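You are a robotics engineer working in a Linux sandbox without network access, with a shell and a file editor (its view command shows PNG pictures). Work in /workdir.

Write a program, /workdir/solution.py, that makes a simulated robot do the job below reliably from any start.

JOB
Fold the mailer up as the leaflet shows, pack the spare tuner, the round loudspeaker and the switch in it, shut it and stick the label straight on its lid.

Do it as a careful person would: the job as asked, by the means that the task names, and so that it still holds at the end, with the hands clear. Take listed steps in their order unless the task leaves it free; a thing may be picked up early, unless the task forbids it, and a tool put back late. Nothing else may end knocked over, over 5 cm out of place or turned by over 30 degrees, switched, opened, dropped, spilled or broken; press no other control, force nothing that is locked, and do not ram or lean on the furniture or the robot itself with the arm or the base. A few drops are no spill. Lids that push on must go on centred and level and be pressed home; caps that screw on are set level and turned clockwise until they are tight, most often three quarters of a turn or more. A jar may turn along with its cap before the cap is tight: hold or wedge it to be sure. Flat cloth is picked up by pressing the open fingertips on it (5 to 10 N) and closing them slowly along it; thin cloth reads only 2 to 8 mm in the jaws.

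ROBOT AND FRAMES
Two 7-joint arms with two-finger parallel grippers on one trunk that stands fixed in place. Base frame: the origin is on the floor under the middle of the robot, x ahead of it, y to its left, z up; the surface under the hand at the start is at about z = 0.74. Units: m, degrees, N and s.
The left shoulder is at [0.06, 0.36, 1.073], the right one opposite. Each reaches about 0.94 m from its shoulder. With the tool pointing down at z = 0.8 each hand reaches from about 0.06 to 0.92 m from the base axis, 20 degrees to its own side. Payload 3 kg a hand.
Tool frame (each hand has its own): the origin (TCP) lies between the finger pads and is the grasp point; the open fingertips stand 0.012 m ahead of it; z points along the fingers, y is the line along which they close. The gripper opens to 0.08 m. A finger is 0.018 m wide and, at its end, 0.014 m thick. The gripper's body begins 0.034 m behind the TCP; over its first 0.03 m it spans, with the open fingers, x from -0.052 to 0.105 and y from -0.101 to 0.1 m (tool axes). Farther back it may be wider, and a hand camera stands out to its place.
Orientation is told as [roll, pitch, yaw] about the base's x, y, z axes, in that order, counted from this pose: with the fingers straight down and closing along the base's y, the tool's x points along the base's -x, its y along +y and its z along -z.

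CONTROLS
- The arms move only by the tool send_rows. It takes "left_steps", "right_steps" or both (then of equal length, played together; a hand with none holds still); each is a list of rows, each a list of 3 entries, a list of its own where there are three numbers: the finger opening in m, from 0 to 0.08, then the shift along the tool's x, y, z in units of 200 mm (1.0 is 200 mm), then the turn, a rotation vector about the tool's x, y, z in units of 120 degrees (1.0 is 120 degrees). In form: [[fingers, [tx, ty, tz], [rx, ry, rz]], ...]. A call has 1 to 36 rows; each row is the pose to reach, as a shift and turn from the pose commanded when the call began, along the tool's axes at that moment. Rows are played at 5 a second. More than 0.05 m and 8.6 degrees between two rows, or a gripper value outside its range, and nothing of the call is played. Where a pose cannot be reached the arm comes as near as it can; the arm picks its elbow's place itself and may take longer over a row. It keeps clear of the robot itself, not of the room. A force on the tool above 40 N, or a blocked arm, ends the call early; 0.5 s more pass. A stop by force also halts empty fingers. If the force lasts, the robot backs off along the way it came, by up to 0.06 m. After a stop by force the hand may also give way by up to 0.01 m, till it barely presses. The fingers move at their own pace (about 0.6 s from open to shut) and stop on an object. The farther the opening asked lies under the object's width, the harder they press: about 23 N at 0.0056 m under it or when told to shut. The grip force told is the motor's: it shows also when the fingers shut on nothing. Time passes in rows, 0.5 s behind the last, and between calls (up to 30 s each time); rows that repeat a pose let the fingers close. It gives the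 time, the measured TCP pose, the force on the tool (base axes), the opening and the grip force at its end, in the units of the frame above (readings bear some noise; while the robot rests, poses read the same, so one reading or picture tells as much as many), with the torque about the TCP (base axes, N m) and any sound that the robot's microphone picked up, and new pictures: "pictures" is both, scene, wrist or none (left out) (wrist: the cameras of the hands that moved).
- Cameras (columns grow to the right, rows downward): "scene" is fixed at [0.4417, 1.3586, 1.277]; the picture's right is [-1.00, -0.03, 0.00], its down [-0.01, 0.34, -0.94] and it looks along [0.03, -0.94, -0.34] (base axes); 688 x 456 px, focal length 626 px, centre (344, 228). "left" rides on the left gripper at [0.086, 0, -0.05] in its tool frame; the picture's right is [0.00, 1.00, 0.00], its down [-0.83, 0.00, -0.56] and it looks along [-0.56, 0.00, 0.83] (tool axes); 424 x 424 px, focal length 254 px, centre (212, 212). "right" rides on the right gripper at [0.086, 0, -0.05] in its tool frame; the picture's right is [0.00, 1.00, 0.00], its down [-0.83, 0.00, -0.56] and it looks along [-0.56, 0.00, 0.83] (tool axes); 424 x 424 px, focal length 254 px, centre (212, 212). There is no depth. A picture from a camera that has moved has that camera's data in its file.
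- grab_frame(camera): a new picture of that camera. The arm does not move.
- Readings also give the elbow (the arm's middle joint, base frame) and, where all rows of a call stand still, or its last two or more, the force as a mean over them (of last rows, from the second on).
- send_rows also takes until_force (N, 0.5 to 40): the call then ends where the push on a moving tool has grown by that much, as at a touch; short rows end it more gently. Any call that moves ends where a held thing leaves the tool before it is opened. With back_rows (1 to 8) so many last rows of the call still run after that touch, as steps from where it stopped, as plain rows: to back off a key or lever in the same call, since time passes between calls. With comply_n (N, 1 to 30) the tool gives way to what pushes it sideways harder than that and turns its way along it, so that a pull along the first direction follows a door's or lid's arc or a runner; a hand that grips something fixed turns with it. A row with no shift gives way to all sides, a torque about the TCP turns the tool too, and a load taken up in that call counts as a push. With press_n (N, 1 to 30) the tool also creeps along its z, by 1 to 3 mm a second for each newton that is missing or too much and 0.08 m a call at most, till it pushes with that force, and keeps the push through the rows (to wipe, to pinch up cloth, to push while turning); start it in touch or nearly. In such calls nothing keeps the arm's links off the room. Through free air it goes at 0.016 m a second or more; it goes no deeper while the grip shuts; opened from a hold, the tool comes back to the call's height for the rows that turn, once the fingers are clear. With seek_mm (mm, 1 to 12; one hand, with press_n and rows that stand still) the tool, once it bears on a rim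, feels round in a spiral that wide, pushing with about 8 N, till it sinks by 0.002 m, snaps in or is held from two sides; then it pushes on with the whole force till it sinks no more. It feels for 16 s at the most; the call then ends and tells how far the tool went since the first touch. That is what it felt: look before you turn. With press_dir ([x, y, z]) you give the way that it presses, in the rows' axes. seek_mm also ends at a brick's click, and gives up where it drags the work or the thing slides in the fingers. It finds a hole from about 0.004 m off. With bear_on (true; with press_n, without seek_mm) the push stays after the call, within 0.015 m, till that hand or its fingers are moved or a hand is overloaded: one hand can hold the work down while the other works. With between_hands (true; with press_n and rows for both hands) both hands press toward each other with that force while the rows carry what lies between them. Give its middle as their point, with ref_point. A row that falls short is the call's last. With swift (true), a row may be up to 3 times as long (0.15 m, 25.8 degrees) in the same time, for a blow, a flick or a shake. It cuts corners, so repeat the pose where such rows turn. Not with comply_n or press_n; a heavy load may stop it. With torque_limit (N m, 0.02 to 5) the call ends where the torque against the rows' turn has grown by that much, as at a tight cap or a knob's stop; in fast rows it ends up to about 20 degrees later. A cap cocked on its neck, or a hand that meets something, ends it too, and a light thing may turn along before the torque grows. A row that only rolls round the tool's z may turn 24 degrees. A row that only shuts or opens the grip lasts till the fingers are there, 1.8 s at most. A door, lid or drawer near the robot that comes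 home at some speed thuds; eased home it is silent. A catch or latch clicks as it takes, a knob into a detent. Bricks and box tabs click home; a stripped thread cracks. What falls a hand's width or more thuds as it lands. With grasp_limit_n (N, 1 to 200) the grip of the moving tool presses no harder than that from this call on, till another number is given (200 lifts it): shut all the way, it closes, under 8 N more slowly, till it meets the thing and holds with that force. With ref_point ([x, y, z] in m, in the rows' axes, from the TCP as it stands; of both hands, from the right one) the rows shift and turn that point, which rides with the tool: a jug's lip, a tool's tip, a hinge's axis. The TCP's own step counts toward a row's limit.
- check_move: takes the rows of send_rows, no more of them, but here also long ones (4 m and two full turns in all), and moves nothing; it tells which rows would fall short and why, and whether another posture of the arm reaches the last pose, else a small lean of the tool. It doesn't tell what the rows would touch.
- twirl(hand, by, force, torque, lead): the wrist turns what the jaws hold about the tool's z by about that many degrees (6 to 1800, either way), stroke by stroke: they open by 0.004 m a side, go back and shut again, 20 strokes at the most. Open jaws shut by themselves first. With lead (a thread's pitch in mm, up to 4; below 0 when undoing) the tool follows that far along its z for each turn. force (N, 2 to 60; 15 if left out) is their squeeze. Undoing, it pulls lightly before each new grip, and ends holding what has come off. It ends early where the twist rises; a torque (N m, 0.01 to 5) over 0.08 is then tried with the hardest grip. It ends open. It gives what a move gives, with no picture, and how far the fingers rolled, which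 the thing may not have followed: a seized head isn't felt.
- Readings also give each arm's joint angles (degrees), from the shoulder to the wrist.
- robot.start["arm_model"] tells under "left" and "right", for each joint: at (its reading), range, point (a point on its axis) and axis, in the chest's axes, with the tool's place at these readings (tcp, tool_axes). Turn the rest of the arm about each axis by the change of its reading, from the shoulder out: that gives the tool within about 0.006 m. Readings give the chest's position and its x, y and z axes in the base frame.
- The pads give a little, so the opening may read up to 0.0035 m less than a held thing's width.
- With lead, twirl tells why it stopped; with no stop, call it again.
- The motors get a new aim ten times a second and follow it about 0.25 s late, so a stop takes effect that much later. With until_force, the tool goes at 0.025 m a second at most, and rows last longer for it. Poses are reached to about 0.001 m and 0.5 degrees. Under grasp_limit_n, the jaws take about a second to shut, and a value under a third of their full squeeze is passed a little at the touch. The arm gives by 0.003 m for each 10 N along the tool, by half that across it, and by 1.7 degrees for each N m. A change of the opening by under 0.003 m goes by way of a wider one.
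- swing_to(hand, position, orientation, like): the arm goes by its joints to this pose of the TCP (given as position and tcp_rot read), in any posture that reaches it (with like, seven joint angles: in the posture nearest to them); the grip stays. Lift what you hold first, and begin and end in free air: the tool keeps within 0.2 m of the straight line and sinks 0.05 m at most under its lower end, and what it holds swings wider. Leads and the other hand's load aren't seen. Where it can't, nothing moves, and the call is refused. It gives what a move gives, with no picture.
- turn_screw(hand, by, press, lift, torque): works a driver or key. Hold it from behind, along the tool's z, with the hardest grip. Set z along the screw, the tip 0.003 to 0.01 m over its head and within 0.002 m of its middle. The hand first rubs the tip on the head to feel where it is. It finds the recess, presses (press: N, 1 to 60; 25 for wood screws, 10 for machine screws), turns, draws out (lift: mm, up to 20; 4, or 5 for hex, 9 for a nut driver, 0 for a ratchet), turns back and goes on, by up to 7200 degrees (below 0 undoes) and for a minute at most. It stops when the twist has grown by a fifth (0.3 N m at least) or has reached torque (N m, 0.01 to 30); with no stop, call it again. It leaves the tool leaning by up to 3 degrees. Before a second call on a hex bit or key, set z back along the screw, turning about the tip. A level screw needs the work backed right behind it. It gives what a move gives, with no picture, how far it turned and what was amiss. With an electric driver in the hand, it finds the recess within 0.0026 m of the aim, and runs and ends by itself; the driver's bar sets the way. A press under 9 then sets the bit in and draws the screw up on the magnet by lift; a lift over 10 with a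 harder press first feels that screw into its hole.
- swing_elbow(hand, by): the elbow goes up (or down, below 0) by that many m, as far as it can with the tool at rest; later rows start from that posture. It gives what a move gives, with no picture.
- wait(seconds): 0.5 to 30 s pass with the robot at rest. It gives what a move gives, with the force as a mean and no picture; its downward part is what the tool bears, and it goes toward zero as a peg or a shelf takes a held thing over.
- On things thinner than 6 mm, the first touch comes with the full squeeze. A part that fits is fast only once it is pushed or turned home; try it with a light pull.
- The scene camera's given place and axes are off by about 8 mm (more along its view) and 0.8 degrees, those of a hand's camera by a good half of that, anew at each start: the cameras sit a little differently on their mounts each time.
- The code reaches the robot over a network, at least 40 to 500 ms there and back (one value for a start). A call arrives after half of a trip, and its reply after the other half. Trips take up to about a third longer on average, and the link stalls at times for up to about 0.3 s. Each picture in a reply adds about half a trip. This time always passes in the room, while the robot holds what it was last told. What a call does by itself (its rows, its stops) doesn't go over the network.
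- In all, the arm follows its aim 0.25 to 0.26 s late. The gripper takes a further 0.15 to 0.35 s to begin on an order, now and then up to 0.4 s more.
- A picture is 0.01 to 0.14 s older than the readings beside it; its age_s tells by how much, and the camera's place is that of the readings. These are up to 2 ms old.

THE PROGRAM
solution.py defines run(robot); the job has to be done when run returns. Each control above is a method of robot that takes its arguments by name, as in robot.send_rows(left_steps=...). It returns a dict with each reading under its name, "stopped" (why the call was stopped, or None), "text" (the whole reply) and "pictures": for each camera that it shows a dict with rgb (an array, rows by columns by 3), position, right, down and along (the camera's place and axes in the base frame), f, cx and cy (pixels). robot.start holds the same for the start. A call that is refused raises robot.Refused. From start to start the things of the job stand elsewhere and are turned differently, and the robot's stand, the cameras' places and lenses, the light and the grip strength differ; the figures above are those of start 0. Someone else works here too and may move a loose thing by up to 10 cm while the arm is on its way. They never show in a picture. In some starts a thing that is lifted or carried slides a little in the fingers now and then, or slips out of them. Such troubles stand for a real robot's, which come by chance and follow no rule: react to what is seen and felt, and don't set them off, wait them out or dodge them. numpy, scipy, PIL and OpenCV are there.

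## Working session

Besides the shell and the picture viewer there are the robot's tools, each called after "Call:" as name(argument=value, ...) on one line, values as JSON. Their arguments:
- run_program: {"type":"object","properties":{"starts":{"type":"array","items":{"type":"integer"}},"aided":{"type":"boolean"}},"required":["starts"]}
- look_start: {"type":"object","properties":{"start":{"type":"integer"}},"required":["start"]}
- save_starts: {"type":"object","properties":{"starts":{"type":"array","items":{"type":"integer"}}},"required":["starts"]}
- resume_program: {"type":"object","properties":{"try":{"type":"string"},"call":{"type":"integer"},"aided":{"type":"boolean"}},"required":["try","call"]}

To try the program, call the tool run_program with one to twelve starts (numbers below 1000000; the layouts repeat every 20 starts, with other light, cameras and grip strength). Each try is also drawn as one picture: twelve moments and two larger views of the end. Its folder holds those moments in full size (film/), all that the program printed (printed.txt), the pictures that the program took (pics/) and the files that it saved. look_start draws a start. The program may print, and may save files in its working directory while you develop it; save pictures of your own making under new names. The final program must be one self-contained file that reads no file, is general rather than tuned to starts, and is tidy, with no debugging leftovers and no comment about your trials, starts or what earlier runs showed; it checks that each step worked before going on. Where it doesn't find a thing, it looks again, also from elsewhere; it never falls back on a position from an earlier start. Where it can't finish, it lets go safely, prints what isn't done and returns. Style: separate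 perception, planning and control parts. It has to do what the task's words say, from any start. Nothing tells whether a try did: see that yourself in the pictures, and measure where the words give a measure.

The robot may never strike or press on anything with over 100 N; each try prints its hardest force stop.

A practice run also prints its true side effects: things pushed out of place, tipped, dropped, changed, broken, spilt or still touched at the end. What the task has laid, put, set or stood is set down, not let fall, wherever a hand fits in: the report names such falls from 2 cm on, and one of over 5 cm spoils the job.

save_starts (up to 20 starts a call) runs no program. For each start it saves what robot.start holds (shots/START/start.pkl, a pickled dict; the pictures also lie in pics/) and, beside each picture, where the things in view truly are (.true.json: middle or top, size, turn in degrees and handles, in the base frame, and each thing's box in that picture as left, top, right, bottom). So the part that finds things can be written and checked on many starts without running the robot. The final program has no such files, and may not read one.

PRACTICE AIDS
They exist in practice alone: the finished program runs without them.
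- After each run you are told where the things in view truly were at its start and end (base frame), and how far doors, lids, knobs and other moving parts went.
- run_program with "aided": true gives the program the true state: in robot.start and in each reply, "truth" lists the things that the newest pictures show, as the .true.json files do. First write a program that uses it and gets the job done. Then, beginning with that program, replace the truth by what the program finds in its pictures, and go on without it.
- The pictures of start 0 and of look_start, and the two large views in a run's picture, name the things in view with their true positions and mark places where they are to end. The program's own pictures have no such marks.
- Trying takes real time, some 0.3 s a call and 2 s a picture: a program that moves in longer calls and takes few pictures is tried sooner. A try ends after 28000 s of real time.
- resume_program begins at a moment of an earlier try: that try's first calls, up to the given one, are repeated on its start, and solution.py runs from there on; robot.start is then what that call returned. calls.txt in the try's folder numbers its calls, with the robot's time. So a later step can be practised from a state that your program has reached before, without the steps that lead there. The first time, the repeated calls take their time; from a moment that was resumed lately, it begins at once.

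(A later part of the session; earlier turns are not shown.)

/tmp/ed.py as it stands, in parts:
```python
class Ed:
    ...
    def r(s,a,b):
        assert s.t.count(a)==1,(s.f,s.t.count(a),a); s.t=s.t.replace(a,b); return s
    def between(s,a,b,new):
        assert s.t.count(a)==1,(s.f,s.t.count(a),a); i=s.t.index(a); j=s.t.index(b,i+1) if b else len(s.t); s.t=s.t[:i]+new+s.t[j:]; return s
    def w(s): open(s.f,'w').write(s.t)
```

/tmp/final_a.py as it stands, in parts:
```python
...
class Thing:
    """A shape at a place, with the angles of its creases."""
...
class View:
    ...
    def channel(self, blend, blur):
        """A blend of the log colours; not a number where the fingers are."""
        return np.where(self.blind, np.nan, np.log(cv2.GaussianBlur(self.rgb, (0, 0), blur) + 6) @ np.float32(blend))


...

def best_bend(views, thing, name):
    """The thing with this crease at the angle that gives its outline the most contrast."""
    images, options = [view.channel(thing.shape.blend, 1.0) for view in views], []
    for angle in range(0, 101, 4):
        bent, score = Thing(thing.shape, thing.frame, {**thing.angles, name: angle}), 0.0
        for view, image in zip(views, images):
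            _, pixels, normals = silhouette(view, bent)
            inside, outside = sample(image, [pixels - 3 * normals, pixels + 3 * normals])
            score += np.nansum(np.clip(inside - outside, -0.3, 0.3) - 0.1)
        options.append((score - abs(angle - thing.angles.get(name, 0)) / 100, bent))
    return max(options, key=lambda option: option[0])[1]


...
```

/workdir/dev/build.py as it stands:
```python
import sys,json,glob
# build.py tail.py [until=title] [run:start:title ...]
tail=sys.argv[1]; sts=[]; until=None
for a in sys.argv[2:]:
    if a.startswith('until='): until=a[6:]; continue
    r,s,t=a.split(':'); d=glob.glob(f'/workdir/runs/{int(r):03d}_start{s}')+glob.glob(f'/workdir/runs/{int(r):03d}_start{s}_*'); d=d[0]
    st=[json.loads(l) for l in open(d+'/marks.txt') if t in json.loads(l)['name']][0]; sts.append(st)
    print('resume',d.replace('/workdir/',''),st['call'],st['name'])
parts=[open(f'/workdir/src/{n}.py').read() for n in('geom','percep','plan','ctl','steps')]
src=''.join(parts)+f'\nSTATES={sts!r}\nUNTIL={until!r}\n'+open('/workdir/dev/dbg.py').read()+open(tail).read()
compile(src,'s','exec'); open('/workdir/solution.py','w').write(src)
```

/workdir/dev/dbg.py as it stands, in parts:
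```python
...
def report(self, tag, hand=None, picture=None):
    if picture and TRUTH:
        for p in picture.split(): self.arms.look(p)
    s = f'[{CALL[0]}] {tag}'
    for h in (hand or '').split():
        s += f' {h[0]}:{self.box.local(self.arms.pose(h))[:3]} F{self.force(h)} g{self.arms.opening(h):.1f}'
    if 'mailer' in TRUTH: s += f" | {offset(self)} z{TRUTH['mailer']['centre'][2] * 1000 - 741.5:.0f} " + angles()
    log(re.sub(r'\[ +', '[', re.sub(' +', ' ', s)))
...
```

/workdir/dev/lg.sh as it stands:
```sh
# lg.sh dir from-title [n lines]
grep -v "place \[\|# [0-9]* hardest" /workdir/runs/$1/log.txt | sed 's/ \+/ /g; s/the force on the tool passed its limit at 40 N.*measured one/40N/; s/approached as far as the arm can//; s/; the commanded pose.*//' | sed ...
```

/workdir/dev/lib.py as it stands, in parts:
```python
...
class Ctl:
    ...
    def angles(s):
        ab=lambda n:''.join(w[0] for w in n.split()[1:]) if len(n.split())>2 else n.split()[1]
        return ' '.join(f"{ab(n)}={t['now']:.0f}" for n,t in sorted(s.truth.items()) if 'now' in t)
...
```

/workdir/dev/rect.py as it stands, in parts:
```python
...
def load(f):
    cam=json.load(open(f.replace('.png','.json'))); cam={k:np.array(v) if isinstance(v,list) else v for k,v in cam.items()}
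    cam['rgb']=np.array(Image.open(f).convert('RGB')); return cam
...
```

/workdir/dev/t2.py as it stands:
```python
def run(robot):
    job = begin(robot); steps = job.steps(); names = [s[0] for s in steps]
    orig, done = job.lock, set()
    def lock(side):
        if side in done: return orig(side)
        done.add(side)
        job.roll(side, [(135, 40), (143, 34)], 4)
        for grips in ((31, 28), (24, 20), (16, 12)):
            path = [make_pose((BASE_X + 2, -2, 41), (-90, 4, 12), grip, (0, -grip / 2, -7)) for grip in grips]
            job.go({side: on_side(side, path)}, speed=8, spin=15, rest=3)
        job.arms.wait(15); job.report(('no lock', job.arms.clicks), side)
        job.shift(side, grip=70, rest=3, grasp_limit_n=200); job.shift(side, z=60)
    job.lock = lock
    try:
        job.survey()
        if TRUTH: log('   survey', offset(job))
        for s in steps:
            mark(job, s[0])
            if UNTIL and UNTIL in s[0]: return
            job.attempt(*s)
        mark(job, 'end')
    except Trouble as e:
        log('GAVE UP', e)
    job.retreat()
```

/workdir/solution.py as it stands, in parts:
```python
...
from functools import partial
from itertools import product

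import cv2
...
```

```bash
cd /workdir; cat > /tmp/e9.py <<'EOF'
exec(open('/workdir/dev/ed.py').read())
Ed('geom').r("from itertools import product\n","").w()
p=Ed('percep')
p.between("def best_bend(","        for view, image in zip(views, images):",'''def bends(name):
    """The ways in which a crease may be bent; a side wall is straight, sprung open or locked."""
    if not name.endswith('outer wall'):
        return [{name: angle} for angle in range(0, 101, 4)]
    names = [name, name.replace('outer wall', 'wall top'), name.replace('outer', 'inner')]
    straight = [(angle, 0, 0) for angle in range(0, 61, 4)]
    sprung = [(angle, *roll) for angle in (44, 48, 52) for roll in ((30, 70), (63, 63))]
    return [dict(zip(names, angles)) for angles in (*straight, *sprung, (90, 90, 90))]


def best_bend(views, thing, name):
    """The thing with this crease at the angle that gives its outline the most contrast."""
    images, options = [view.channel(thing.shape.blend, 1.0) for view in views], []
    for bend in bends(name):
        bent, score = Thing(thing.shape, thing.frame, {**thing.angles, **bend}), 0.0
''').r("score - abs(angle - thing.angles.get(name, 0)) / 100","score - abs(bend[name] - thing.angles.get(name, 0)) / 100").w()
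EOF
python /tmp/e9.py; python dev/final.py; cp solution.py /tmp/final_a.py; python dev/x30.py | grep 093 | sed 's/ -1//g' | cut -c1-300; python dev/x28.py | grep -v "^{" | cut -c1-170; python dev/build.py dev/t2.py "until=press the left side"
```

```text
once: []
unknown: set() set()
2085 lines; long: []
093_start106 247:r->27/0/0 0.91 | 294:r->47/63/63 0.83 | 345:r->46/63/63 0.87 | 413:r->52/30/70 0.88 | 468:r->43/63/63 0.79 | 488:r->46/63/63 0.84 | 543:r->44/63/63 0.72
093_start109 237:r->27/0/0 0.94 | 281:r->49/63/63 0.88 | 351:r->100/90/90 0.79 | 395:l->23/0/0 0.81 | 433:l->53/30/70 0.83 | 485:l->53/63/63 0.74 | 537:l->54/63/63 0.77 | 585:l->91/90/90 0.74
093_start50 237:r->27/0/0 0.88 | 280:r->48/63/63 0.82 | 335:r->45/63/63 0.81 | 397:r->44/63/63 0.77 | 464:r->43/63/63 0.75 | 533:r->43/30/70 0.80 | 597:r->47/63/63 0.77
093_start56 234:r->27/0/0 0.92 | 278:r->48/63/63 0.87 | 336:r->91/90/90 0.88 | 368:l->27/0/0 0.89 | 406:l->90/90/90 0.88
092_start109 ('325_left', '328_left') [505.6  40.9 740. ] -87.0 0.81 {'right outer wall': 49, 'right wall top': 63, 'right inner wall': 63} 0.6
092_start109 ('369_left', '372_left') [528.5 152.6 740. ] -99.4 0.76 {'right outer wall': 52, 'right wall top': 90, 'right inner wall': 90} 0.5
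092_start106 ('329_left', '332_left') [492.3 -16.5 740. ] -70.2 0.89 {'right outer wall': 90, 'right wall top': 90, 'right inner wall': 90} 0.6
092_start106 ('400_left', '404_left') [497.7 -41.2 740. ] -88.6 0.88 {'left outer wall': 12, 'left wall top': 0, 'left inner wall': 0} 0.6
092_start106 ('458_left', '461_left') [465.4  30.1 740. ] -109.8 0.88 {'left outer wall': 90, 'left wall top': 90, 'left inner wall': 90} 0.6
```

Call:
run_program(starts=[106,50,109], aided=true)

```text
start 106: the program ran to its end; ended at 1016 s after 416 calls; force stops 1, the hardest at 40 N; side effects: none; picture: runs/094_start106/film.png
truly, at the start (base frame, m): mailer middle [0.381, -0.037, 0.741], turned -117.0 degrees; spare tuner middle [0.29, 0.207, 0.753], turned -135.0 degrees; round loudspeaker middle [0.344, 0.266, 0.757], turned 135.0 degrees; switch middle [0.4, 0.323, 0.755], turned 135.0 degrees; label middle [0.424, -0.388, 0.815], turned -81.0 degrees; mailer leaflet middle [0.733, -0.047, 0.873], turned -79.0 degrees; mailer tuck flap middle [0.591, -0.144, 0.741], turned to -0.0 degrees (shut 90.0, open 0.0); mailer lid middle [0.523, -0.11, 0.741], turned to -0.0 degrees (shut 90.0, open 0.0); mailer left lid wing middle [0.571, -0.02, 0.741], turned to 0.0 degrees (shut 90.0, open 0.0); mailer right lid wing middle [0.478, -0.201, 0.741], turned to 0.0 degrees (shut 90.0, open 0.0); mailer left inner wall middle [0.464, 0.125, 0.741], turned to 0.0 degrees (shut 90.0, open 0.0); mailer left wall top middle [0.45, 0.098, 0.741], turned to 0.0 degrees (shut 90.0, open 0.0); order board middle [0.344, 0.266, 0.743], turned 135.0 degrees; mailer back wall middle [0.453, -0.074, 0.741], turned to -0.0 degrees (shut 90.0, open 0.0); label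 feeder middle [0.474, -0.38, 0.777], turned -81.0 degrees; mailer left outer wall middle [0.436, 0.071, 0.741], turned to -0.0 degrees (shut 90.0, open 0.0)
truly, at the end (base frame, m): mailer middle [0.495, -0.014, 0.741], turned -90.0 degrees; spare tuner middle [0.29, 0.207, 0.753], turned -135.0 degrees; mailer inside top [0.499, -0.014, 0.743], turned -90.0 degrees; round loudspeaker middle [0.344, 0.266, 0.757], turned 135.0 degrees; switch middle [0.4, 0.323, 0.755], turned 135.0 degrees; label middle [0.424, -0.388, 0.815], turned -81.0 degrees; mailer tuck flap middle [0.554, -0.013, 0.924], turned to 1.0 degrees (shut 90.0, open 0.0); mailer left lid wing middle [0.552, 0.089, 0.849], turned to 0.2 degrees (shut 90.0, open 0.0); mailer lid middle [0.552, -0.013, 0.848], turned to 0.6 degrees (shut 90.0, open 0.0); mailer left wall top middle [0.495, 0.077, 0.797], turned to 76.0 degrees (shut 90.0, open 0.0); label feeder middle [0.474, -0.38, 0.777], turned -81.0 degrees; mailer right lid wing middle [0.552, -0.115, 0.849], turned to 0.5 degrees (shut 90.0, open 0.0); mailer left inner wall middle [0.495, 0.073, 0.771], turned to 103.1 degrees (shut 90.0, open 0.0); mailer left outer wall middle [0.495, 0.08, 0.769], turned to 89.7 degrees (shut 90.0, open 0.0); mailer back wall middle [0.55, -0.013, 0.769], turned to 87.6 degrees (shut 90.0, open 0.0); mailer front wall middle [0.441, -0.014, 0.769], turned to 90.2 degrees (shut 90.0, open 0.0)
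truly, parts that move: mailer tuck flap turns from 90 (shut) to 0 (open) degrees: -0 at the start, -0 to 2.4 on the way, 1 at the end; mailer lid turns from 90 (shut) to 0 (open) degrees: -0 at the start, -0 to 12.8 on the way, 0.6 at the end; mailer left lid wing turns from 90 (shut) to 0 (open) degrees: 0 at the start, 0 to 0.3 on the way, 0.2 at the end; mailer right lid wing turns from 90 (shut) to 0 (open) degrees: 0 at the start, 0 to 0.9 on the way, 0.5 at the end; mailer left inner wall turns from 90 (shut) to 0 (open) degrees: 0 at the start, 0 to 109.7 on the way, 103.1 at the end; mailer left wall top turns from 90 (shut) to 0 (open) degrees: 0 at the start, -0.2 to 98.8 on the way, 76 at the end; mailer back wall turns from 90 (shut) to 0 (open) degrees: -0 at the start, -0.1 to 87.7 on the way, 87.6 at the end; mailer left outer wall turns from 90 (shut) to 0 (open) degrees: -0 at the start, -0 to 90.5 on the way, 89.7 at the end
close the right side: not as it should be: right outer wall

start 50: the program ran to its end; ended at 922 s after 409 calls; force stops 2, the hardest at 40 N; side effects: none; picture: runs/094_start50/film.png
truly, at the start (base frame, m): mailer middle [0.482, -0.186, 0.741], turned -10.0 degrees; spare tuner middle [0.616, 0.339, 0.753], turned 98.0 degrees; mailer inside top [0.482, -0.182, 0.743], turned -10.0 degrees; round loudspeaker middle [0.631, 0.26, 0.757], turned 8.0 degrees; switch middle [0.643, 0.181, 0.755], turned 8.0 degrees; label middle [0.456, -0.449, 0.815], turned -75.0 degrees; order board middle [0.631, 0.26, 0.743], turned 8.0 degrees; mailer right front ear middle [0.578, -0.285, 0.741], turned to -0.0 degrees (shut 90.0, open 0.0); mailer right wall top middle [0.631, -0.214, 0.741],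 turned to 0.0 degrees (shut 90.0, open 0.0); mailer right inner wall middle [0.661, -0.219, 0.741], turned to 0.0 degrees (shut 90.0, open 0.0); mailer right outer wall middle [0.601, -0.208, 0.741], turned to -0.0 degrees (shut 90.0, open 0.0); label feeder middle [0.504, -0.437, 0.777], turned -75.0 degrees; mailer front wall middle [0.467, -0.265, 0.741], turned to 0.0 degrees (shut 90.0, open 0.0); mailer right back ear middle [0.607, -0.128, 0.741], turned to 0.0 degrees (shut 90.0, open 0.0); mailer tuck flap middle [0.525, 0.046, 0.741], turned to -0.0 degrees (shut 90.0, open 0.0); mailer leaflet middle [0.835, -0.1, 0.873], turned -92.0 degrees
truly, at the end (base frame, m): mailer middle [0.467, 0.061, 0.741], turned -90.0 degrees; spare tuner middle [0.616, 0.339, 0.753], turned 98.0 degrees; mailer inside top [0.471, 0.061, 0.743], turned -90.0 degrees; round loudspeaker middle [0.631, 0.26, 0.757], turned 8.0 degrees; switch middle [0.643, 0.181, 0.755], turned 8.0 degrees; label middle [0.456, -0.449, 0.815], turned -75.0 degrees; mailer tuck flap middle [0.53, 0.062, 0.924], turned to 1.0 degrees (shut 90.0, open 0.0); mailer left lid wing middle [0.525, 0.163, 0.849], turned to 0.4 degrees (shut 90.0, open 0.0); mailer lid middle [0.526, 0.062, 0.848], turned to 0.4 degrees (shut 90.0, open 0.0); mailer left wall top middle [0.466, 0.151, 0.797], turned to 77.6 degrees (shut 90.0, open 0.0); mailer right lid wing middle [0.527, -0.04, 0.849], turned to 0.4 degrees (shut 90.0, open 0.0); mailer left inner wall middle [0.466, 0.148, 0.771], turned to 101.5 degrees (shut 90.0, open 0.0); mailer left outer wall middle [0.466, 0.155, 0.769], turned to 89.6 degrees (shut 90.0, open 0.0); mailer back wall middle [0.522, 0.061, 0.769], turned to 86.7 degrees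 (shut 90.0, open 0.0); mailer front wall middle [0.413, 0.061, 0.769], turned to 89.7 degrees (shut 90.0, open 0.0); mailer right wall top middle [0.467, -0.029, 0.797], turned to 87.0 degrees (shut 90.0, open 0.0)
truly, parts that move: mailer right front ear turns from 90 (shut) to 0 (open) degrees: -0 at the start, -1 to 159.2 on the way, 89.5 at the end; mailer right wall top turns from 90 (shut) to 0 (open) degrees: 0 at the start, 0 to 88.6 on the way, 87 at the end; mailer right inner wall turns from 90 (shut) to 0 (open) degrees: 0 at the start, 0 to 119.1 on the way, 92.2 at the end; mailer right outer wall turns from 90 (shut) to 0 (open) degrees: -0 at the start, -0 to 90.7 on the way, 89.5 at the end; mailer front wall turns from 90 (shut) to 0 (open) degrees: 0 at the start, 0 to 141 on the way, 89.7 at the end; mailer right back ear turns from 90 (shut) to 0 (open) degrees: 0 at the start, -1.2 to 157.8 on the way, 89.4 at the end; mailer tuck flap turns from 90 (shut) to 0 (open) degrees: -0 at the start, -0 to 2.5 on the way, 1 at the end; mailer back wall turns from 90 (shut) to 0 (open) degrees: -0 at the start, -0.1 to 88.1 on the way, 86.7 at the end
close the right side: not as it should be: right outer wall

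start 109: the program ran to its end; ended at 963 s after 412 calls; force stops 1, the hardest at 40 N; side effects: none; picture: runs/094_start109/film.png
truly, at the start (base frame, m): mailer middle [0.345, 0.073, 0.741], turned -83.0 degrees; spare tuner middle [0.432, 0.495, 0.753], turned 65.0 degrees; mailer inside top [0.349, 0.074, 0.743], turned -83.0 degrees; round loudspeaker middle [0.402, 0.42, 0.757], turned -25.0 degrees; switch middle [0.369, 0.347, 0.755], turned -25.0 degrees; label middle [0.432, -0.363, 0.815], turned -104.0 degrees; mailer right lid wing middle [0.517, -0.009, 0.741], turned to 0.0 degrees (shut 90.0, open 0.0); mailer right back ear middle [0.438, -0.03, 0.741], turned to 0.0 degrees (shut 90.0, open 0.0); mailer lid middle [0.504, 0.092, 0.741], turned to -0.0 degrees (shut 90.0, open 0.0); mailer back wall middle [0.426, 0.083, 0.741], turned to -0.0 degrees (shut 90.0, open 0.0); mailer tuck flap middle [0.579, 0.102, 0.741], turned to -0.0 degrees (shut 90.0, open 0.0); mailer right outer wall middle [0.36, -0.047, 0.741], turned to -0.0 degrees (shut 90.0, open 0.0); mailer right wall top middle [0.363, -0.078, 0.741], turned to 0.0 degrees (shut 90.0, open 0.0); mailer right inner wall middle [0.367, -0.108, 0.741], turned to 0.0 degrees (shut 90.0, open 0.0); mailer left lid wing middle [0.493, 0.194, 0.741], turned to 0.0 degrees (shut 90.0, open 0.0); order board middle [0.402, 0.42, 0.743], turned -25.0 degrees
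truly, at the end (base frame, m): mailer middle [0.495, 0.033, 0.741], turned -89.0 degrees; spare tuner middle [0.432, 0.495, 0.753], turned 65.0 degrees; mailer inside top [0.499, 0.033, 0.743], turned -89.0 degrees; round loudspeaker middle [0.402, 0.42, 0.757], turned -25.0 degrees; switch middle [0.369, 0.347, 0.755], turned -25.0 degrees; label middle [0.432, -0.363, 0.815], turned -104.0 degrees; mailer tuck flap middle [0.553, 0.034, 0.924], turned to 1.0 degrees (shut 90.0, open 0.0); mailer left lid wing middle [0.551, 0.136, 0.849], turned to 0.2 degrees (shut 90.0, open 0.0); mailer lid middle [0.552, 0.034, 0.848], turned to 0.8 degrees (shut 90.0, open 0.0); mailer left wall top middle [0.494, 0.123, 0.797], turned to 77.0 degrees (shut 90.0, open 0.0); mailer right lid wing middle [0.553, -0.068, 0.849], turned to 0.5 degrees (shut 90.0, open 0.0); label feeder middle [0.481, -0.375, 0.777], turned -104.0 degrees; mailer left inner wall middle [0.494, 0.119, 0.771], turned to 102.1 degrees (shut 90.0, open 0.0); mailer left outer wall middle [0.494, 0.126, 0.769], turned to 89.6 degrees (shut 90.0, open 0.0); mailer back wall middle [0.55, 0.034, 0.769], turned to 88.0 degrees (shut 90.0, open 0.0); mailer front wall middle [0.442, 0.032, 0.769], turned to 90.0 degrees (shut 90.0, open 0.0)
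truly, parts that move: mailer right lid wing turns from 90 (shut) to 0 (open) degrees: 0 at the start, 0 to 0.7 on the way, 0.5 at the end; mailer right back ear turns from 90 (shut) to 0 (open) degrees: 0 at the start, -1.2 to 160.3 on the way, 89.4 at the end; mailer lid turns from 90 (shut) to 0 (open) degrees: -0 at the start, -0.1 to 12.7 on the way, 0.8 at the end; mailer back wall turns from 90 (shut) to 0 (open) degrees: -0 at the start, -0.1 to 88.2 on the way, 88 at the end; mailer tuck flap turns from 90 (shut) to 0 (open) degrees: -0 at the start, -0 to 2.5 on the way, 1 at the end; mailer right outer wall turns from 90 (shut) to 0 (open) degrees: -0 at the start, -0 to 90.7 on the way, 89.5 at the end; mailer right wall top turns from 90 (shut) to 0 (open) degrees: 0 at the start, 0 to 87.9 on the way, 86.5 at the end; mailer right inner wall turns from 90 (shut) to 0 (open) degrees: 0 at the start, 0 to 120.1 on the way, 92.7 at the end
close the right side: not as it should be: right outer wall
```

```bash
cd /workdir; cp /tmp/final_a.py solution.py; for s in 109 106 50; do echo "### $s"; W=200 sh dev/lg.sh 094_start$s 'close the right s' 300 | grep -E "LOCATED|TROUBLE|GAVE|clicks|40N|limit" | cut -c1-90 | head -14; done
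```

```text
### 109
[284] LOCATED 0.87 d(-0.9,-0.8,-0.3) row=52/48 rwt=37/63
[345] LOCATED 0.89 d(-0.6,-0.4,-0.3) row=90/90
 clicks 2
[377] LOCATED 0.88 d(-0.9,-0.6,-0.4) low=27/28
[412] LOCATED 0.89 d(-0.7,-1.0,-0.2) low=90/91
### 106
[287] LOCATED 0.84 d(-0.0,-0.4,-0.1) rwt=39/63 row=52/47
[347] LOCATED 0.90 d(0.1,-0.3,0.2) row=90/90
 clicks 2
[379] LOCATED 0.86 d(-0.5,-0.3,-0.1) low=27/27
[416] LOCATED 0.88 d(-0.5,-0.1,-0.2) low=90/90
### 50
 # 256 stopped in row 2 (right hand): 40N
[276] LOCATED 0.84 d(-0.3,-0.2,0.0) rwt=38/63 row=52/48
[337] LOCATED 0.81 d(-0.1,-0.4,-0.0) row=90/90
 clicks 2
[369] LOCATED 0.85 d(-0.2,-0.5,-0.3) low=26/27
[409] LOCATED 0.84 d(-0.0,-0.2,0.2) low=90/91
```

```bash
cd /workdir; python dev/final.py; cmp solution.py /tmp/final_a.py && echo same; grep -c "log(\|report(" solution.py; nproc; uptime
```

```text
once: []
unknown: set() set()
2085 lines; long: []
same
1
2
 17:07:04 up  5:07,  0 users,  load average: 0.00, 0.00, 0.00
```

Call:
run_program(starts=[110,111,116,129])

```text
start 110: the program ran to its end; ended at 1804 s after 809 calls; force stops 0; side effects: none; picture: runs/095_start110/film.png
truly, at the start (base frame, m): mailer middle [0.482, -0.186, 0.741], turned -10.0 degrees; spare tuner middle [0.616, 0.339, 0.753], turned 98.0 degrees; mailer inside top [0.482, -0.182, 0.743], turned -10.0 degrees; round loudspeaker middle [0.631, 0.26, 0.757], turned 8.0 degrees; switch middle [0.643, 0.181, 0.755], turned 8.0 degrees; label middle [0.456, -0.449, 0.815], turned -75.0 degrees; mailer right wall top middle [0.631, -0.214, 0.741], turned to 0.0 degrees (shut 90.0, open 0.0); mailer right outer wall middle [0.601, -0.208, 0.741], turned to -0.0 degrees (shut 90.0, open 0.0); mailer right front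 ear middle [0.578, -0.285, 0.741], turned to -0.0 degrees (shut 90.0, open 0.0); mailer right inner wall middle [0.661, -0.219, 0.741], turned to 0.0 degrees (shut 90.0, open 0.0); order board middle [0.631, 0.26, 0.743], turned 8.0 degrees; mailer right back ear middle [0.607, -0.128, 0.741], turned to 0.0 degrees (shut 90.0, open 0.0); mailer front wall middle [0.467, -0.265, 0.741], turned to 0.0 degrees (shut 90.0, open 0.0); mailer tuck flap middle [0.525, 0.046, 0.741], turned to -0.0 degrees (shut 90.0, open 0.0); label feeder middle [0.504, -0.437, 0.777], turned -75.0 degrees; mailer back wall middle [0.496, -0.106, 0.741], turned to -0.0 degrees (shut 90.0, open 0.0)
truly, at the end (base frame, m): label middle [0.469, 0.059, 0.796], turned -89.0 degrees; mailer lid middle [0.471, 0.072, 0.794], turned to 92.2 degrees (shut 90.0, open 0.0); mailer right wall top middle [0.471, -0.019, 0.797], turned to 90.0 degrees (shut 90.0, open 0.0); mailer left wall top middle [0.468, 0.162, 0.797], turned to 90.3 degrees (shut 90.0, open 0.0); mailer back wall middle [0.523, 0.073, 0.769], turned to 90.3 degrees (shut 90.0, open 0.0); mailer right lid wing middle [0.472, -0.008, 0.774], turned to 95.4 degrees (shut 90.0, open 0.0); mailer front wall middle [0.416, 0.071, 0.769], turned to 89.0 degrees (shut 90.0, open 0.0); mailer tuck flap middle [0.419, 0.071, 0.768], turned to 87.2 degrees (shut 90.0, open 0.0); mailer right inner wall middle [0.471, -0.015, 0.77], turned to 89.3 degrees (shut 90.0, open 0.0); mailer right outer wall middle [0.471, -0.022, 0.769], turned to 89.5 degrees (shut 90.0, open 0.0); mailer left inner wall middle [0.468, 0.158, 0.769], turned to 88.9 degrees (shut 90.0, open 0.0); mailer left outer wall middle [0.468, 0.165, 0.769], turned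 to 89.5 degrees (shut 90.0, open 0.0); label feeder middle [0.504, -0.436, 0.777], turned -76.0 degrees; order board middle [0.631, 0.26, 0.743], turned 8.0 degrees; mailer leaflet middle [0.835, -0.1, 0.873], turned -92.0 degrees
truly, parts that move: mailer right wall top turns from 90 (shut) to 0 (open) degrees: 0 at the start, 0 to 94 on the way, 90 at the end; mailer right outer wall turns from 90 (shut) to 0 (open) degrees: -0 at the start, -0 to 90.7 on the way, 89.5 at the end; mailer right front ear turns from 90 (shut) to 0 (open) degrees: -0 at the start, -1.3 to 161 on the way, 89.4 at the end; mailer right inner wall turns from 90 (shut) to 0 (open) degrees: 0 at the start, 0 to 119.1 on the way, 89.3 at the end; mailer right back ear turns from 90 (shut) to 0 (open) degrees: 0 at the start, -1.2 to 159.6 on the way, 89.5 at the end; mailer front wall turns from 90 (shut) to 0 (open) degrees: 0 at the start, 0 to 140.8 on the way, 89 at the end; mailer tuck flap turns from 90 (shut) to 0 (open) degrees: -0 at the start, -0.1 to 107.9 on the way, 87.2 at the end; mailer back wall turns from 90 (shut) to 0 (open) degrees: -0 at the start, -0.1 to 91.4 on the way, 90.3 at the end
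start the back crease: not as it should be: back wall

start 111: the program ran to its end; ended at 2182 s after 1057 calls; force stops 1, the hardest at 40 N; side effects: none; picture: runs/095_start111/film.png
truly, at the start (base frame, m): mailer middle [0.476, 0.173, 0.741], turned -80.0 degrees; spare tuner middle [0.785, 0.52, 0.753], turned 16.0 degrees; mailer inside top [0.48, 0.174, 0.743], turned -80.0 degrees; round loudspeaker middle [0.71, 0.493, 0.757], turned -74.0 degrees; switch middle [0.634, 0.469, 0.755], turned -74.0 degrees; label middle [0.557, -0.14, 0.815], turned -122.0 degrees; mailer right inner wall middle [0.508, -0.006, 0.741], turned to 0.0 degrees (shut 90.0, open 0.0); mailer right wall top middle [0.503, 0.023, 0.741], turned to 0.0 degrees (shut 90.0, open 0.0); mailer right outer wall middle [0.497, 0.054, 0.741], turned to -0.0 degrees (shut 90.0, open 0.0); label feeder middle [0.599, -0.167, 0.777], turned -122.0 degrees; mailer right back ear middle [0.575, 0.075, 0.741], turned to 0.0 degrees (shut 90.0, open 0.0); mailer right front ear middle [0.418, 0.048, 0.741], turned to -0.0 degrees (shut 90.0, open 0.0); mailer right lid wing middle [0.653, 0.101, 0.741], turned to 0.0 degrees (shut 90.0, open 0.0); mailer back wall middle [0.556, 0.187, 0.741], turned to -0.0 degrees (shut 90.0, open 0.0); mailer left inner wall middle [0.444, 0.352, 0.741], turned to 0.0 degrees (shut 90.0, open 0.0); mailer left wall top middle [0.45, 0.322, 0.741], turned to 0.0 degrees (shut 90.0, open 0.0)
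truly, at the end (base frame, m): mailer middle [0.516, 0.178, 0.741], turned -89.0 degrees; label middle [0.515, 0.164, 0.796], turned -89.0 degrees; mailer lid middle [0.518, 0.178, 0.794], turned to 92.9 degrees (shut 90.0, open 0.0); mailer right wall top middle [0.518, 0.088, 0.796], turned to 91.6 degrees (shut 90.0, open 0.0); mailer left wall top middle [0.514, 0.269, 0.796], turned to 91.7 degrees (shut 90.0, open 0.0); mailer back wall middle [0.57, 0.179, 0.769], turned to 89.6 degrees (shut 90.0, open 0.0); mailer right lid wing middle [0.52, 0.097, 0.774], turned to 92.5 degrees (shut 90.0, open 0.0); mailer tuck flap middle [0.466, 0.177, 0.768], turned to 86.4 degrees (shut 90.0, open 0.0); mailer front wall middle [0.462, 0.177, 0.769], turned to 89.6 degrees (shut 90.0, open 0.0); mailer right inner wall middle [0.518, 0.092, 0.769], turned to 87.6 degrees (shut 90.0, open 0.0); mailer right outer wall middle [0.518, 0.085, 0.769], turned to 89.5 degrees (shut 90.0, open 0.0); mailer left inner wall middle [0.514, 0.265, 0.769], turned to 87.6 degrees (shut 90.0, open 0.0); mailer left outer wall middle [0.514, 0.272, 0.769], turned to 89.5 degrees (shut 90.0, open 0.0); mailer left front ear middle [0.484, 0.268, 0.768], turned to 89.5 degrees (shut 90.0, open 0.0); label feeder middle [0.598, -0.166, 0.777], turned -122.0 degrees; mailer leaflet middle [0.883, 0.017, 0.873], turned -98.0 degrees
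truly, parts that move: mailer right inner wall turns from 90 (shut) to 0 (open) degrees: 0 at the start, 0 to 119.2 on the way, 87.6 at the end; mailer right wall top turns from 90 (shut) to 0 (open) degrees: 0 at the start, 0 to 94.1 on the way, 91.6 at the end; mailer right outer wall turns from 90 (shut) to 0 (open) degrees: -0 at the start, -0 to 90.7 on the way, 89.5 at the end; mailer right back ear turns from 90 (shut) to 0 (open) degrees: 0 at the start, -1.2 to 156.8 on the way, 89.5 at the end; mailer right front ear turns from 90 (shut) to 0 (open) degrees: -0 at the start, -6.9 to 163.5 on the way, 89.5 at the end; mailer right lid wing turns from 90 (shut) to 0 (open) degrees: 0 at the start, 0 to 157.4 on the way, 92.5 at the end; mailer back wall turns from 90 (shut) to 0 (open) degrees: -0 at the start, -0.1 to 90.8 on the way, 89.6 at the end; mailer left inner wall turns from 90 (shut) to 0 (open) degrees: 0 at the start, 0 to 100.8 on the way, 87.6 at the end
raise the back wall: the right arm cannot follow its path from any posture
raise the back wall: the right arm cannot follow its path from any posture
pack the second part: the left hand does not hold the loudspeaker
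pack the second part: the left hand does not hold the loudspeaker

start 116: the program ran to its end; ended at 2182 s after 942 calls; force stops 0; side effects: none; picture: runs/095_start116/film.png
truly, at the start (base frame, m): mailer middle [0.436, -0.097, 0.741], turned -15.0 degrees; spare tuner middle [0.423, 0.311, 0.753], turned -158.0 degrees; mailer inside top [0.437, -0.093, 0.743], turned -15.0 degrees; round loudspeaker middle [0.495, 0.346, 0.757], turned 112.0 degrees; switch middle [0.569, 0.377, 0.755], turned 112.0 degrees; label middle [0.436, -0.42, 0.815], turned -99.0 degrees; order board middle [0.495, 0.346, 0.743], turned 112.0 degrees; mailer right front ear middle [0.525, -0.203, 0.741], turned to -0.0 degrees (shut 90.0, open 0.0); mailer right outer wall middle [0.553, -0.127, 0.741], turned to -0.0 degrees (shut 90.0, open 0.0); mailer right wall top middle [0.583, -0.135, 0.741], turned to 0.0 degrees (shut 90.0, open 0.0); mailer front wall middle [0.415, -0.175, 0.741], turned to 0.0 degrees (shut 90.0, open 0.0); mailer tuck flap middle [0.496, 0.132, 0.741], turned to -0.0 degrees (shut 90.0, open 0.0); mailer right inner wall middle [0.612, -0.143, 0.741], turned to 0.0 degrees (shut 90.0, open 0.0); mailer right back ear middle [0.566, -0.048, 0.741], turned to 0.0 degrees (shut 90.0, open 0.0); mailer back wall middle [0.456, -0.018, 0.741], turned to -0.0 degrees (shut 90.0, open 0.0); mailer right lid wing middle [0.575, 0.033, 0.741], turned to 0.0 degrees (shut 90.0, open 0.0)
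truly, at the end (base frame, m): mailer middle [0.575, 0.119, 0.741], turned -79.0 degrees; label middle [0.58, 0.103, 0.796], turned -78.0 degrees; mailer lid middle [0.575, 0.12, 0.794], turned to 91.8 degrees (shut 90.0, open 0.0); mailer right wall top middle [0.593, 0.031, 0.797], turned to 90.5 degrees (shut 90.0, open 0.0); mailer left wall top middle [0.557, 0.208, 0.796], turned to 91.0 degrees (shut 90.0, open 0.0); mailer right lid wing middle [0.591, 0.041, 0.774], turned to 95.0 degrees (shut 90.0, open 0.0); mailer back wall middle [0.627, 0.13, 0.769], turned to 90.8 degrees (shut 90.0, open 0.0); mailer front wall middle [0.522, 0.109, 0.769], turned to 89.0 degrees (shut 90.0, open 0.0); mailer tuck flap middle [0.525, 0.109, 0.768], turned to 87.7 degrees (shut 90.0, open 0.0); mailer right inner wall middle [0.592, 0.035, 0.769], turned to 88.8 degrees (shut 90.0, open 0.0); mailer right outer wall middle [0.593, 0.028, 0.769], turned to 89.5 degrees (shut 90.0, open 0.0); mailer left inner wall middle [0.557, 0.204, 0.769], turned to 88.3 degrees (shut 90.0, open 0.0); mailer left outer wall middle [0.556, 0.211, 0.769], turned to 89.5 degrees (shut 90.0, open 0.0); mailer left front ear middle [0.527, 0.202, 0.768], turned to 89.5 degrees (shut 90.0, open 0.0); mailer leaflet middle [0.832, -0.035, 0.873], turned -91.0 degrees; label feeder middle [0.484, -0.428, 0.777], turned -97.0 degrees
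truly, parts that move: mailer right front ear turns from 90 (shut) to 0 (open) degrees: -0 at the start, -8.6 to 163.2 on the way, 89.5 at the end; mailer right outer wall turns from 90 (shut) to 0 (open) degrees: -0 at the start, -0 to 90.8 on the way, 89.5 at the end; mailer right wall top turns from 90 (shut) to 0 (open) degrees: 0 at the start, 0 to 94 on the way, 90.5 at the end; mailer front wall turns from 90 (shut) to 0 (open) degrees: 0 at the start, 0 to 140.5 on the way, 89 at the end; mailer tuck flap turns from 90 (shut) to 0 (open) degrees: -0 at the start, -0.6 to 110.2 on the way, 87.7 at the end; mailer right inner wall turns from 90 (shut) to 0 (open) degrees: 0 at the start, 0 to 119.2 on the way, 88.8 at the end; mailer right back ear turns from 90 (shut) to 0 (open) degrees: 0 at the start, -1.2 to 158.6 on the way, 89.5 at the end; mailer back wall turns from 90 (shut) to 0 (open) degrees: -0 at the start, -0.1 to 91.4 on the way, 90.8 at the end
pack the third part: stopped in row 7 (left hand): the force on the tool changed by as much as was asked; the commanded pose now lies on the row's line, as far along as the tool got

start 129: the program ran to its end; ended at 1923 s after 852 calls; force stops 1, the hardest at 40 N; side effects: none; picture: runs/095_start129/film.png
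truly, at the start (base frame, m): mailer middle [0.345, 0.073, 0.741], turned -83.0 degrees; spare tuner middle [0.432, 0.495, 0.753], turned 65.0 degrees; mailer inside top [0.349, 0.074, 0.743], turned -83.0 degrees; round loudspeaker middle [0.402, 0.42, 0.757], turned -25.0 degrees; switch middle [0.369, 0.347, 0.755], turned -25.0 degrees; label middle [0.432, -0.363, 0.815], turned -104.0 degrees; mailer leaflet middle [0.783, -0.048, 0.873], turned -97.0 degrees; mailer right lid wing middle [0.517, -0.009, 0.741], turned to 0.0 degrees (shut 90.0, open 0.0); mailer tuck flap middle [0.579, 0.102, 0.741], turned to -0.0 degrees (shut 90.0, open 0.0); mailer lid middle [0.504, 0.092, 0.741], turned to -0.0 degrees (shut 90.0, open 0.0); mailer right back ear middle [0.438, -0.03, 0.741], turned to 0.0 degrees (shut 90.0, open 0.0); mailer back wall middle [0.426, 0.083, 0.741], turned to -0.0 degrees (shut 90.0, open 0.0); mailer left lid wing middle [0.493, 0.194, 0.741], turned to 0.0 degrees (shut 90.0, open 0.0); order board middle [0.402, 0.42, 0.743], turned -25.0 degrees; mailer right outer wall middle [0.36, -0.047, 0.741], turned to -0.0 degrees (shut 90.0, open 0.0); mailer right wall top middle [0.363, -0.078, 0.741], turned to 0.0 degrees (shut 90.0, open 0.0)
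truly, at the end (base frame, m): label middle [0.499, 0.044, 0.796], turned -90.0 degrees; mailer lid middle [0.502, 0.057, 0.794], turned to 92.8 degrees (shut 90.0, open 0.0); mailer right wall top middle [0.501, -0.033, 0.796], turned to 91.0 degrees (shut 90.0, open 0.0); mailer left wall top middle [0.5, 0.147, 0.796], turned to 91.2 degrees (shut 90.0, open 0.0); mailer back wall middle [0.554, 0.058, 0.769], turned to 89.7 degrees (shut 90.0, open 0.0); mailer right lid wing middle [0.503, -0.022, 0.774], turned to 97.1 degrees (shut 90.0, open 0.0); mailer tuck flap middle [0.45, 0.057, 0.768], turned to 86.5 degrees (shut 90.0, open 0.0); mailer front wall middle [0.446, 0.057, 0.769], turned to 89.2 degrees (shut 90.0, open 0.0); mailer right inner wall middle [0.501, -0.029, 0.769], turned to 88.2 degrees (shut 90.0, open 0.0); mailer right outer wall middle [0.501, -0.036, 0.769], turned to 89.5 degrees (shut 90.0, open 0.0); mailer left inner wall middle [0.5, 0.144, 0.769], turned to 88.1 degrees (shut 90.0, open 0.0); mailer left outer wall middle [0.5, 0.151, 0.769], turned to 89.5 degrees (shut 90.0, open 0.0); mailer left front ear middle [0.469, 0.147, 0.768], turned to 89.5 degrees (shut 90.0, open 0.0); label feeder middle [0.477, -0.374, 0.777], turned -104.0 degrees; mailer leaflet middle [0.783, -0.048, 0.873], turned -97.0 degrees
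truly, parts that move: mailer right lid wing turns from 90 (shut) to 0 (open) degrees: 0 at the start, 0 to 164.7 on the way, 97.1 at the end; mailer tuck flap turns from 90 (shut) to 0 (open) degrees: -0 at the start, -0 to 111.3 on the way, 86.5 at the end; mailer lid turns from 90 (shut) to 0 (open) degrees: -0 at the start, -1.3 to 92.9 on the way, 92.8 at the end; mailer right back ear turns from 90 (shut) to 0 (open) degrees: 0 at the start, -1.2 to 160 on the way, 89.5 at the end; mailer back wall turns from 90 (shut) to 0 (open) degrees: -0 at the start, -0.1 to 91.2 on the way, 89.7 at the end; mailer left lid wing turns from 90 (shut) to 0 (open) degrees: 0 at the start, 0 to 158.4 on the way, 92.4 at the end; mailer right outer wall turns from 90 (shut) to 0 (open) degrees: -0 at the start, -0 to 90.8 on the way, 89.5 at the end; mailer right wall top turns from 90 (shut) to 0 (open) degrees: 0 at the start, 0 to 94 on the way, 91 at the end
start the back crease: not as it should be: back wall
```

```bash
cd /workdir; cat > dev/inside.py <<'EOF'
import sys,glob,json,numpy as np
from PIL import Image,ImageDraw
# the last picture taken by look_inside (left camera, pitch -15, 350 mm) and the last picture of each try
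runs=[d for p in sys.argv[1:] for d in sorted(glob.glob('/workdir/runs/'+p+'*'))]
W=Image.new('RGB',(330*len(runs),660))
for k,d in enumerate(runs):
    fs=sorted(glob.glob(d+'/pics/*_left.json')+glob.glob(d+'/pics/*_right.json'),key=lambda f:int(f.split('/')[-1].split('_')[0]))
    J=[(f,json.load(open(f))) for f in fs]
    ins=[f for f,j in J if 'left.' in f and abs(j['position'][2]-1.0874)<0.003 and j['along'][2]<-0.93]
    for r,f in enumerate((ins[-1] if ins else fs[-1],fs[-1])):
        im=Image.open(f[:-5]+'.png').convert('RGB').crop((92,40,332,280)).resize((330,330),Image.LANCZOS)
        ImageDraw.Draw(im).text((4,4),d.split('/')[-1]+' '+f.split('/')[-1][:-5],fill=(255,255,0)); W.paste(im,(330*k,330*r))
W.save('/tmp/v.png')
EOF
python dev/inside.py 095; for s in 110 129; do ls runs/095_start$s/pics | grep png | sed -n 12,20p | tr '\n' ' '; echo; done
```

```text
077_left.png 081_left.png 106_left.png 110_left.png 141_left.png 145_left.png 177_left.png 180_left.png 207_left.png 
073_left.png 077_left.png 103_left.png 107_left.png 137_left.png 141_left.png 175_left.png 178_left.png 204_left.png 
```

View /tmp/v.png

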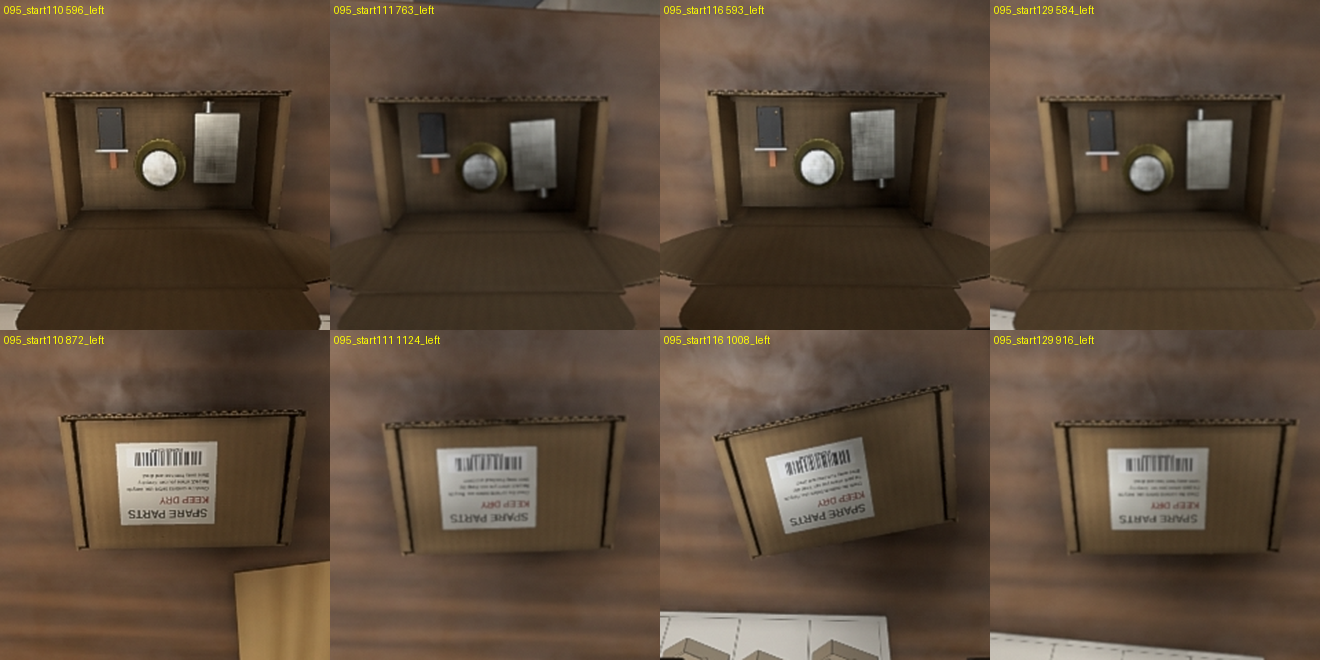

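```bash
cd /workdir; cmp solution.py /tmp/final_a.py && echo same; wc -l solution.py; ls; ls runs 2>/dev/null | tail -5; ps aux --sort=-%cpu | head -5
```

```text
same
2085 solution.py
dev
old
pics
runs
shots
solution.py
src
start0
view
094_start50
095_start110
095_start111
095_start116
095_start129
USER       PID %CPU %MEM    VSZ   RSS TTY      STAT START   TIME COMMAND
root         1  0.3  0.3  65316 13032 ?        S<Ll 11:59   1:17 /process_api --firecracker-init --addr 0.0.0.0:2024 --max-ws-buffer-size 32768 --block-local-connections --log-vsock-port 5002 --control-vsock-port 5001 --listen-vsock-port 2024 --tcp-readiness-only --auth-required
root      3756  0.1  0.0      0     0 ?        I    18:45   0:00 [kdamond.0]
root      1849  0.0  0.0      0     0 ?        I    13:02   0:03 [kworker/1:1-events_power_efficient]
```

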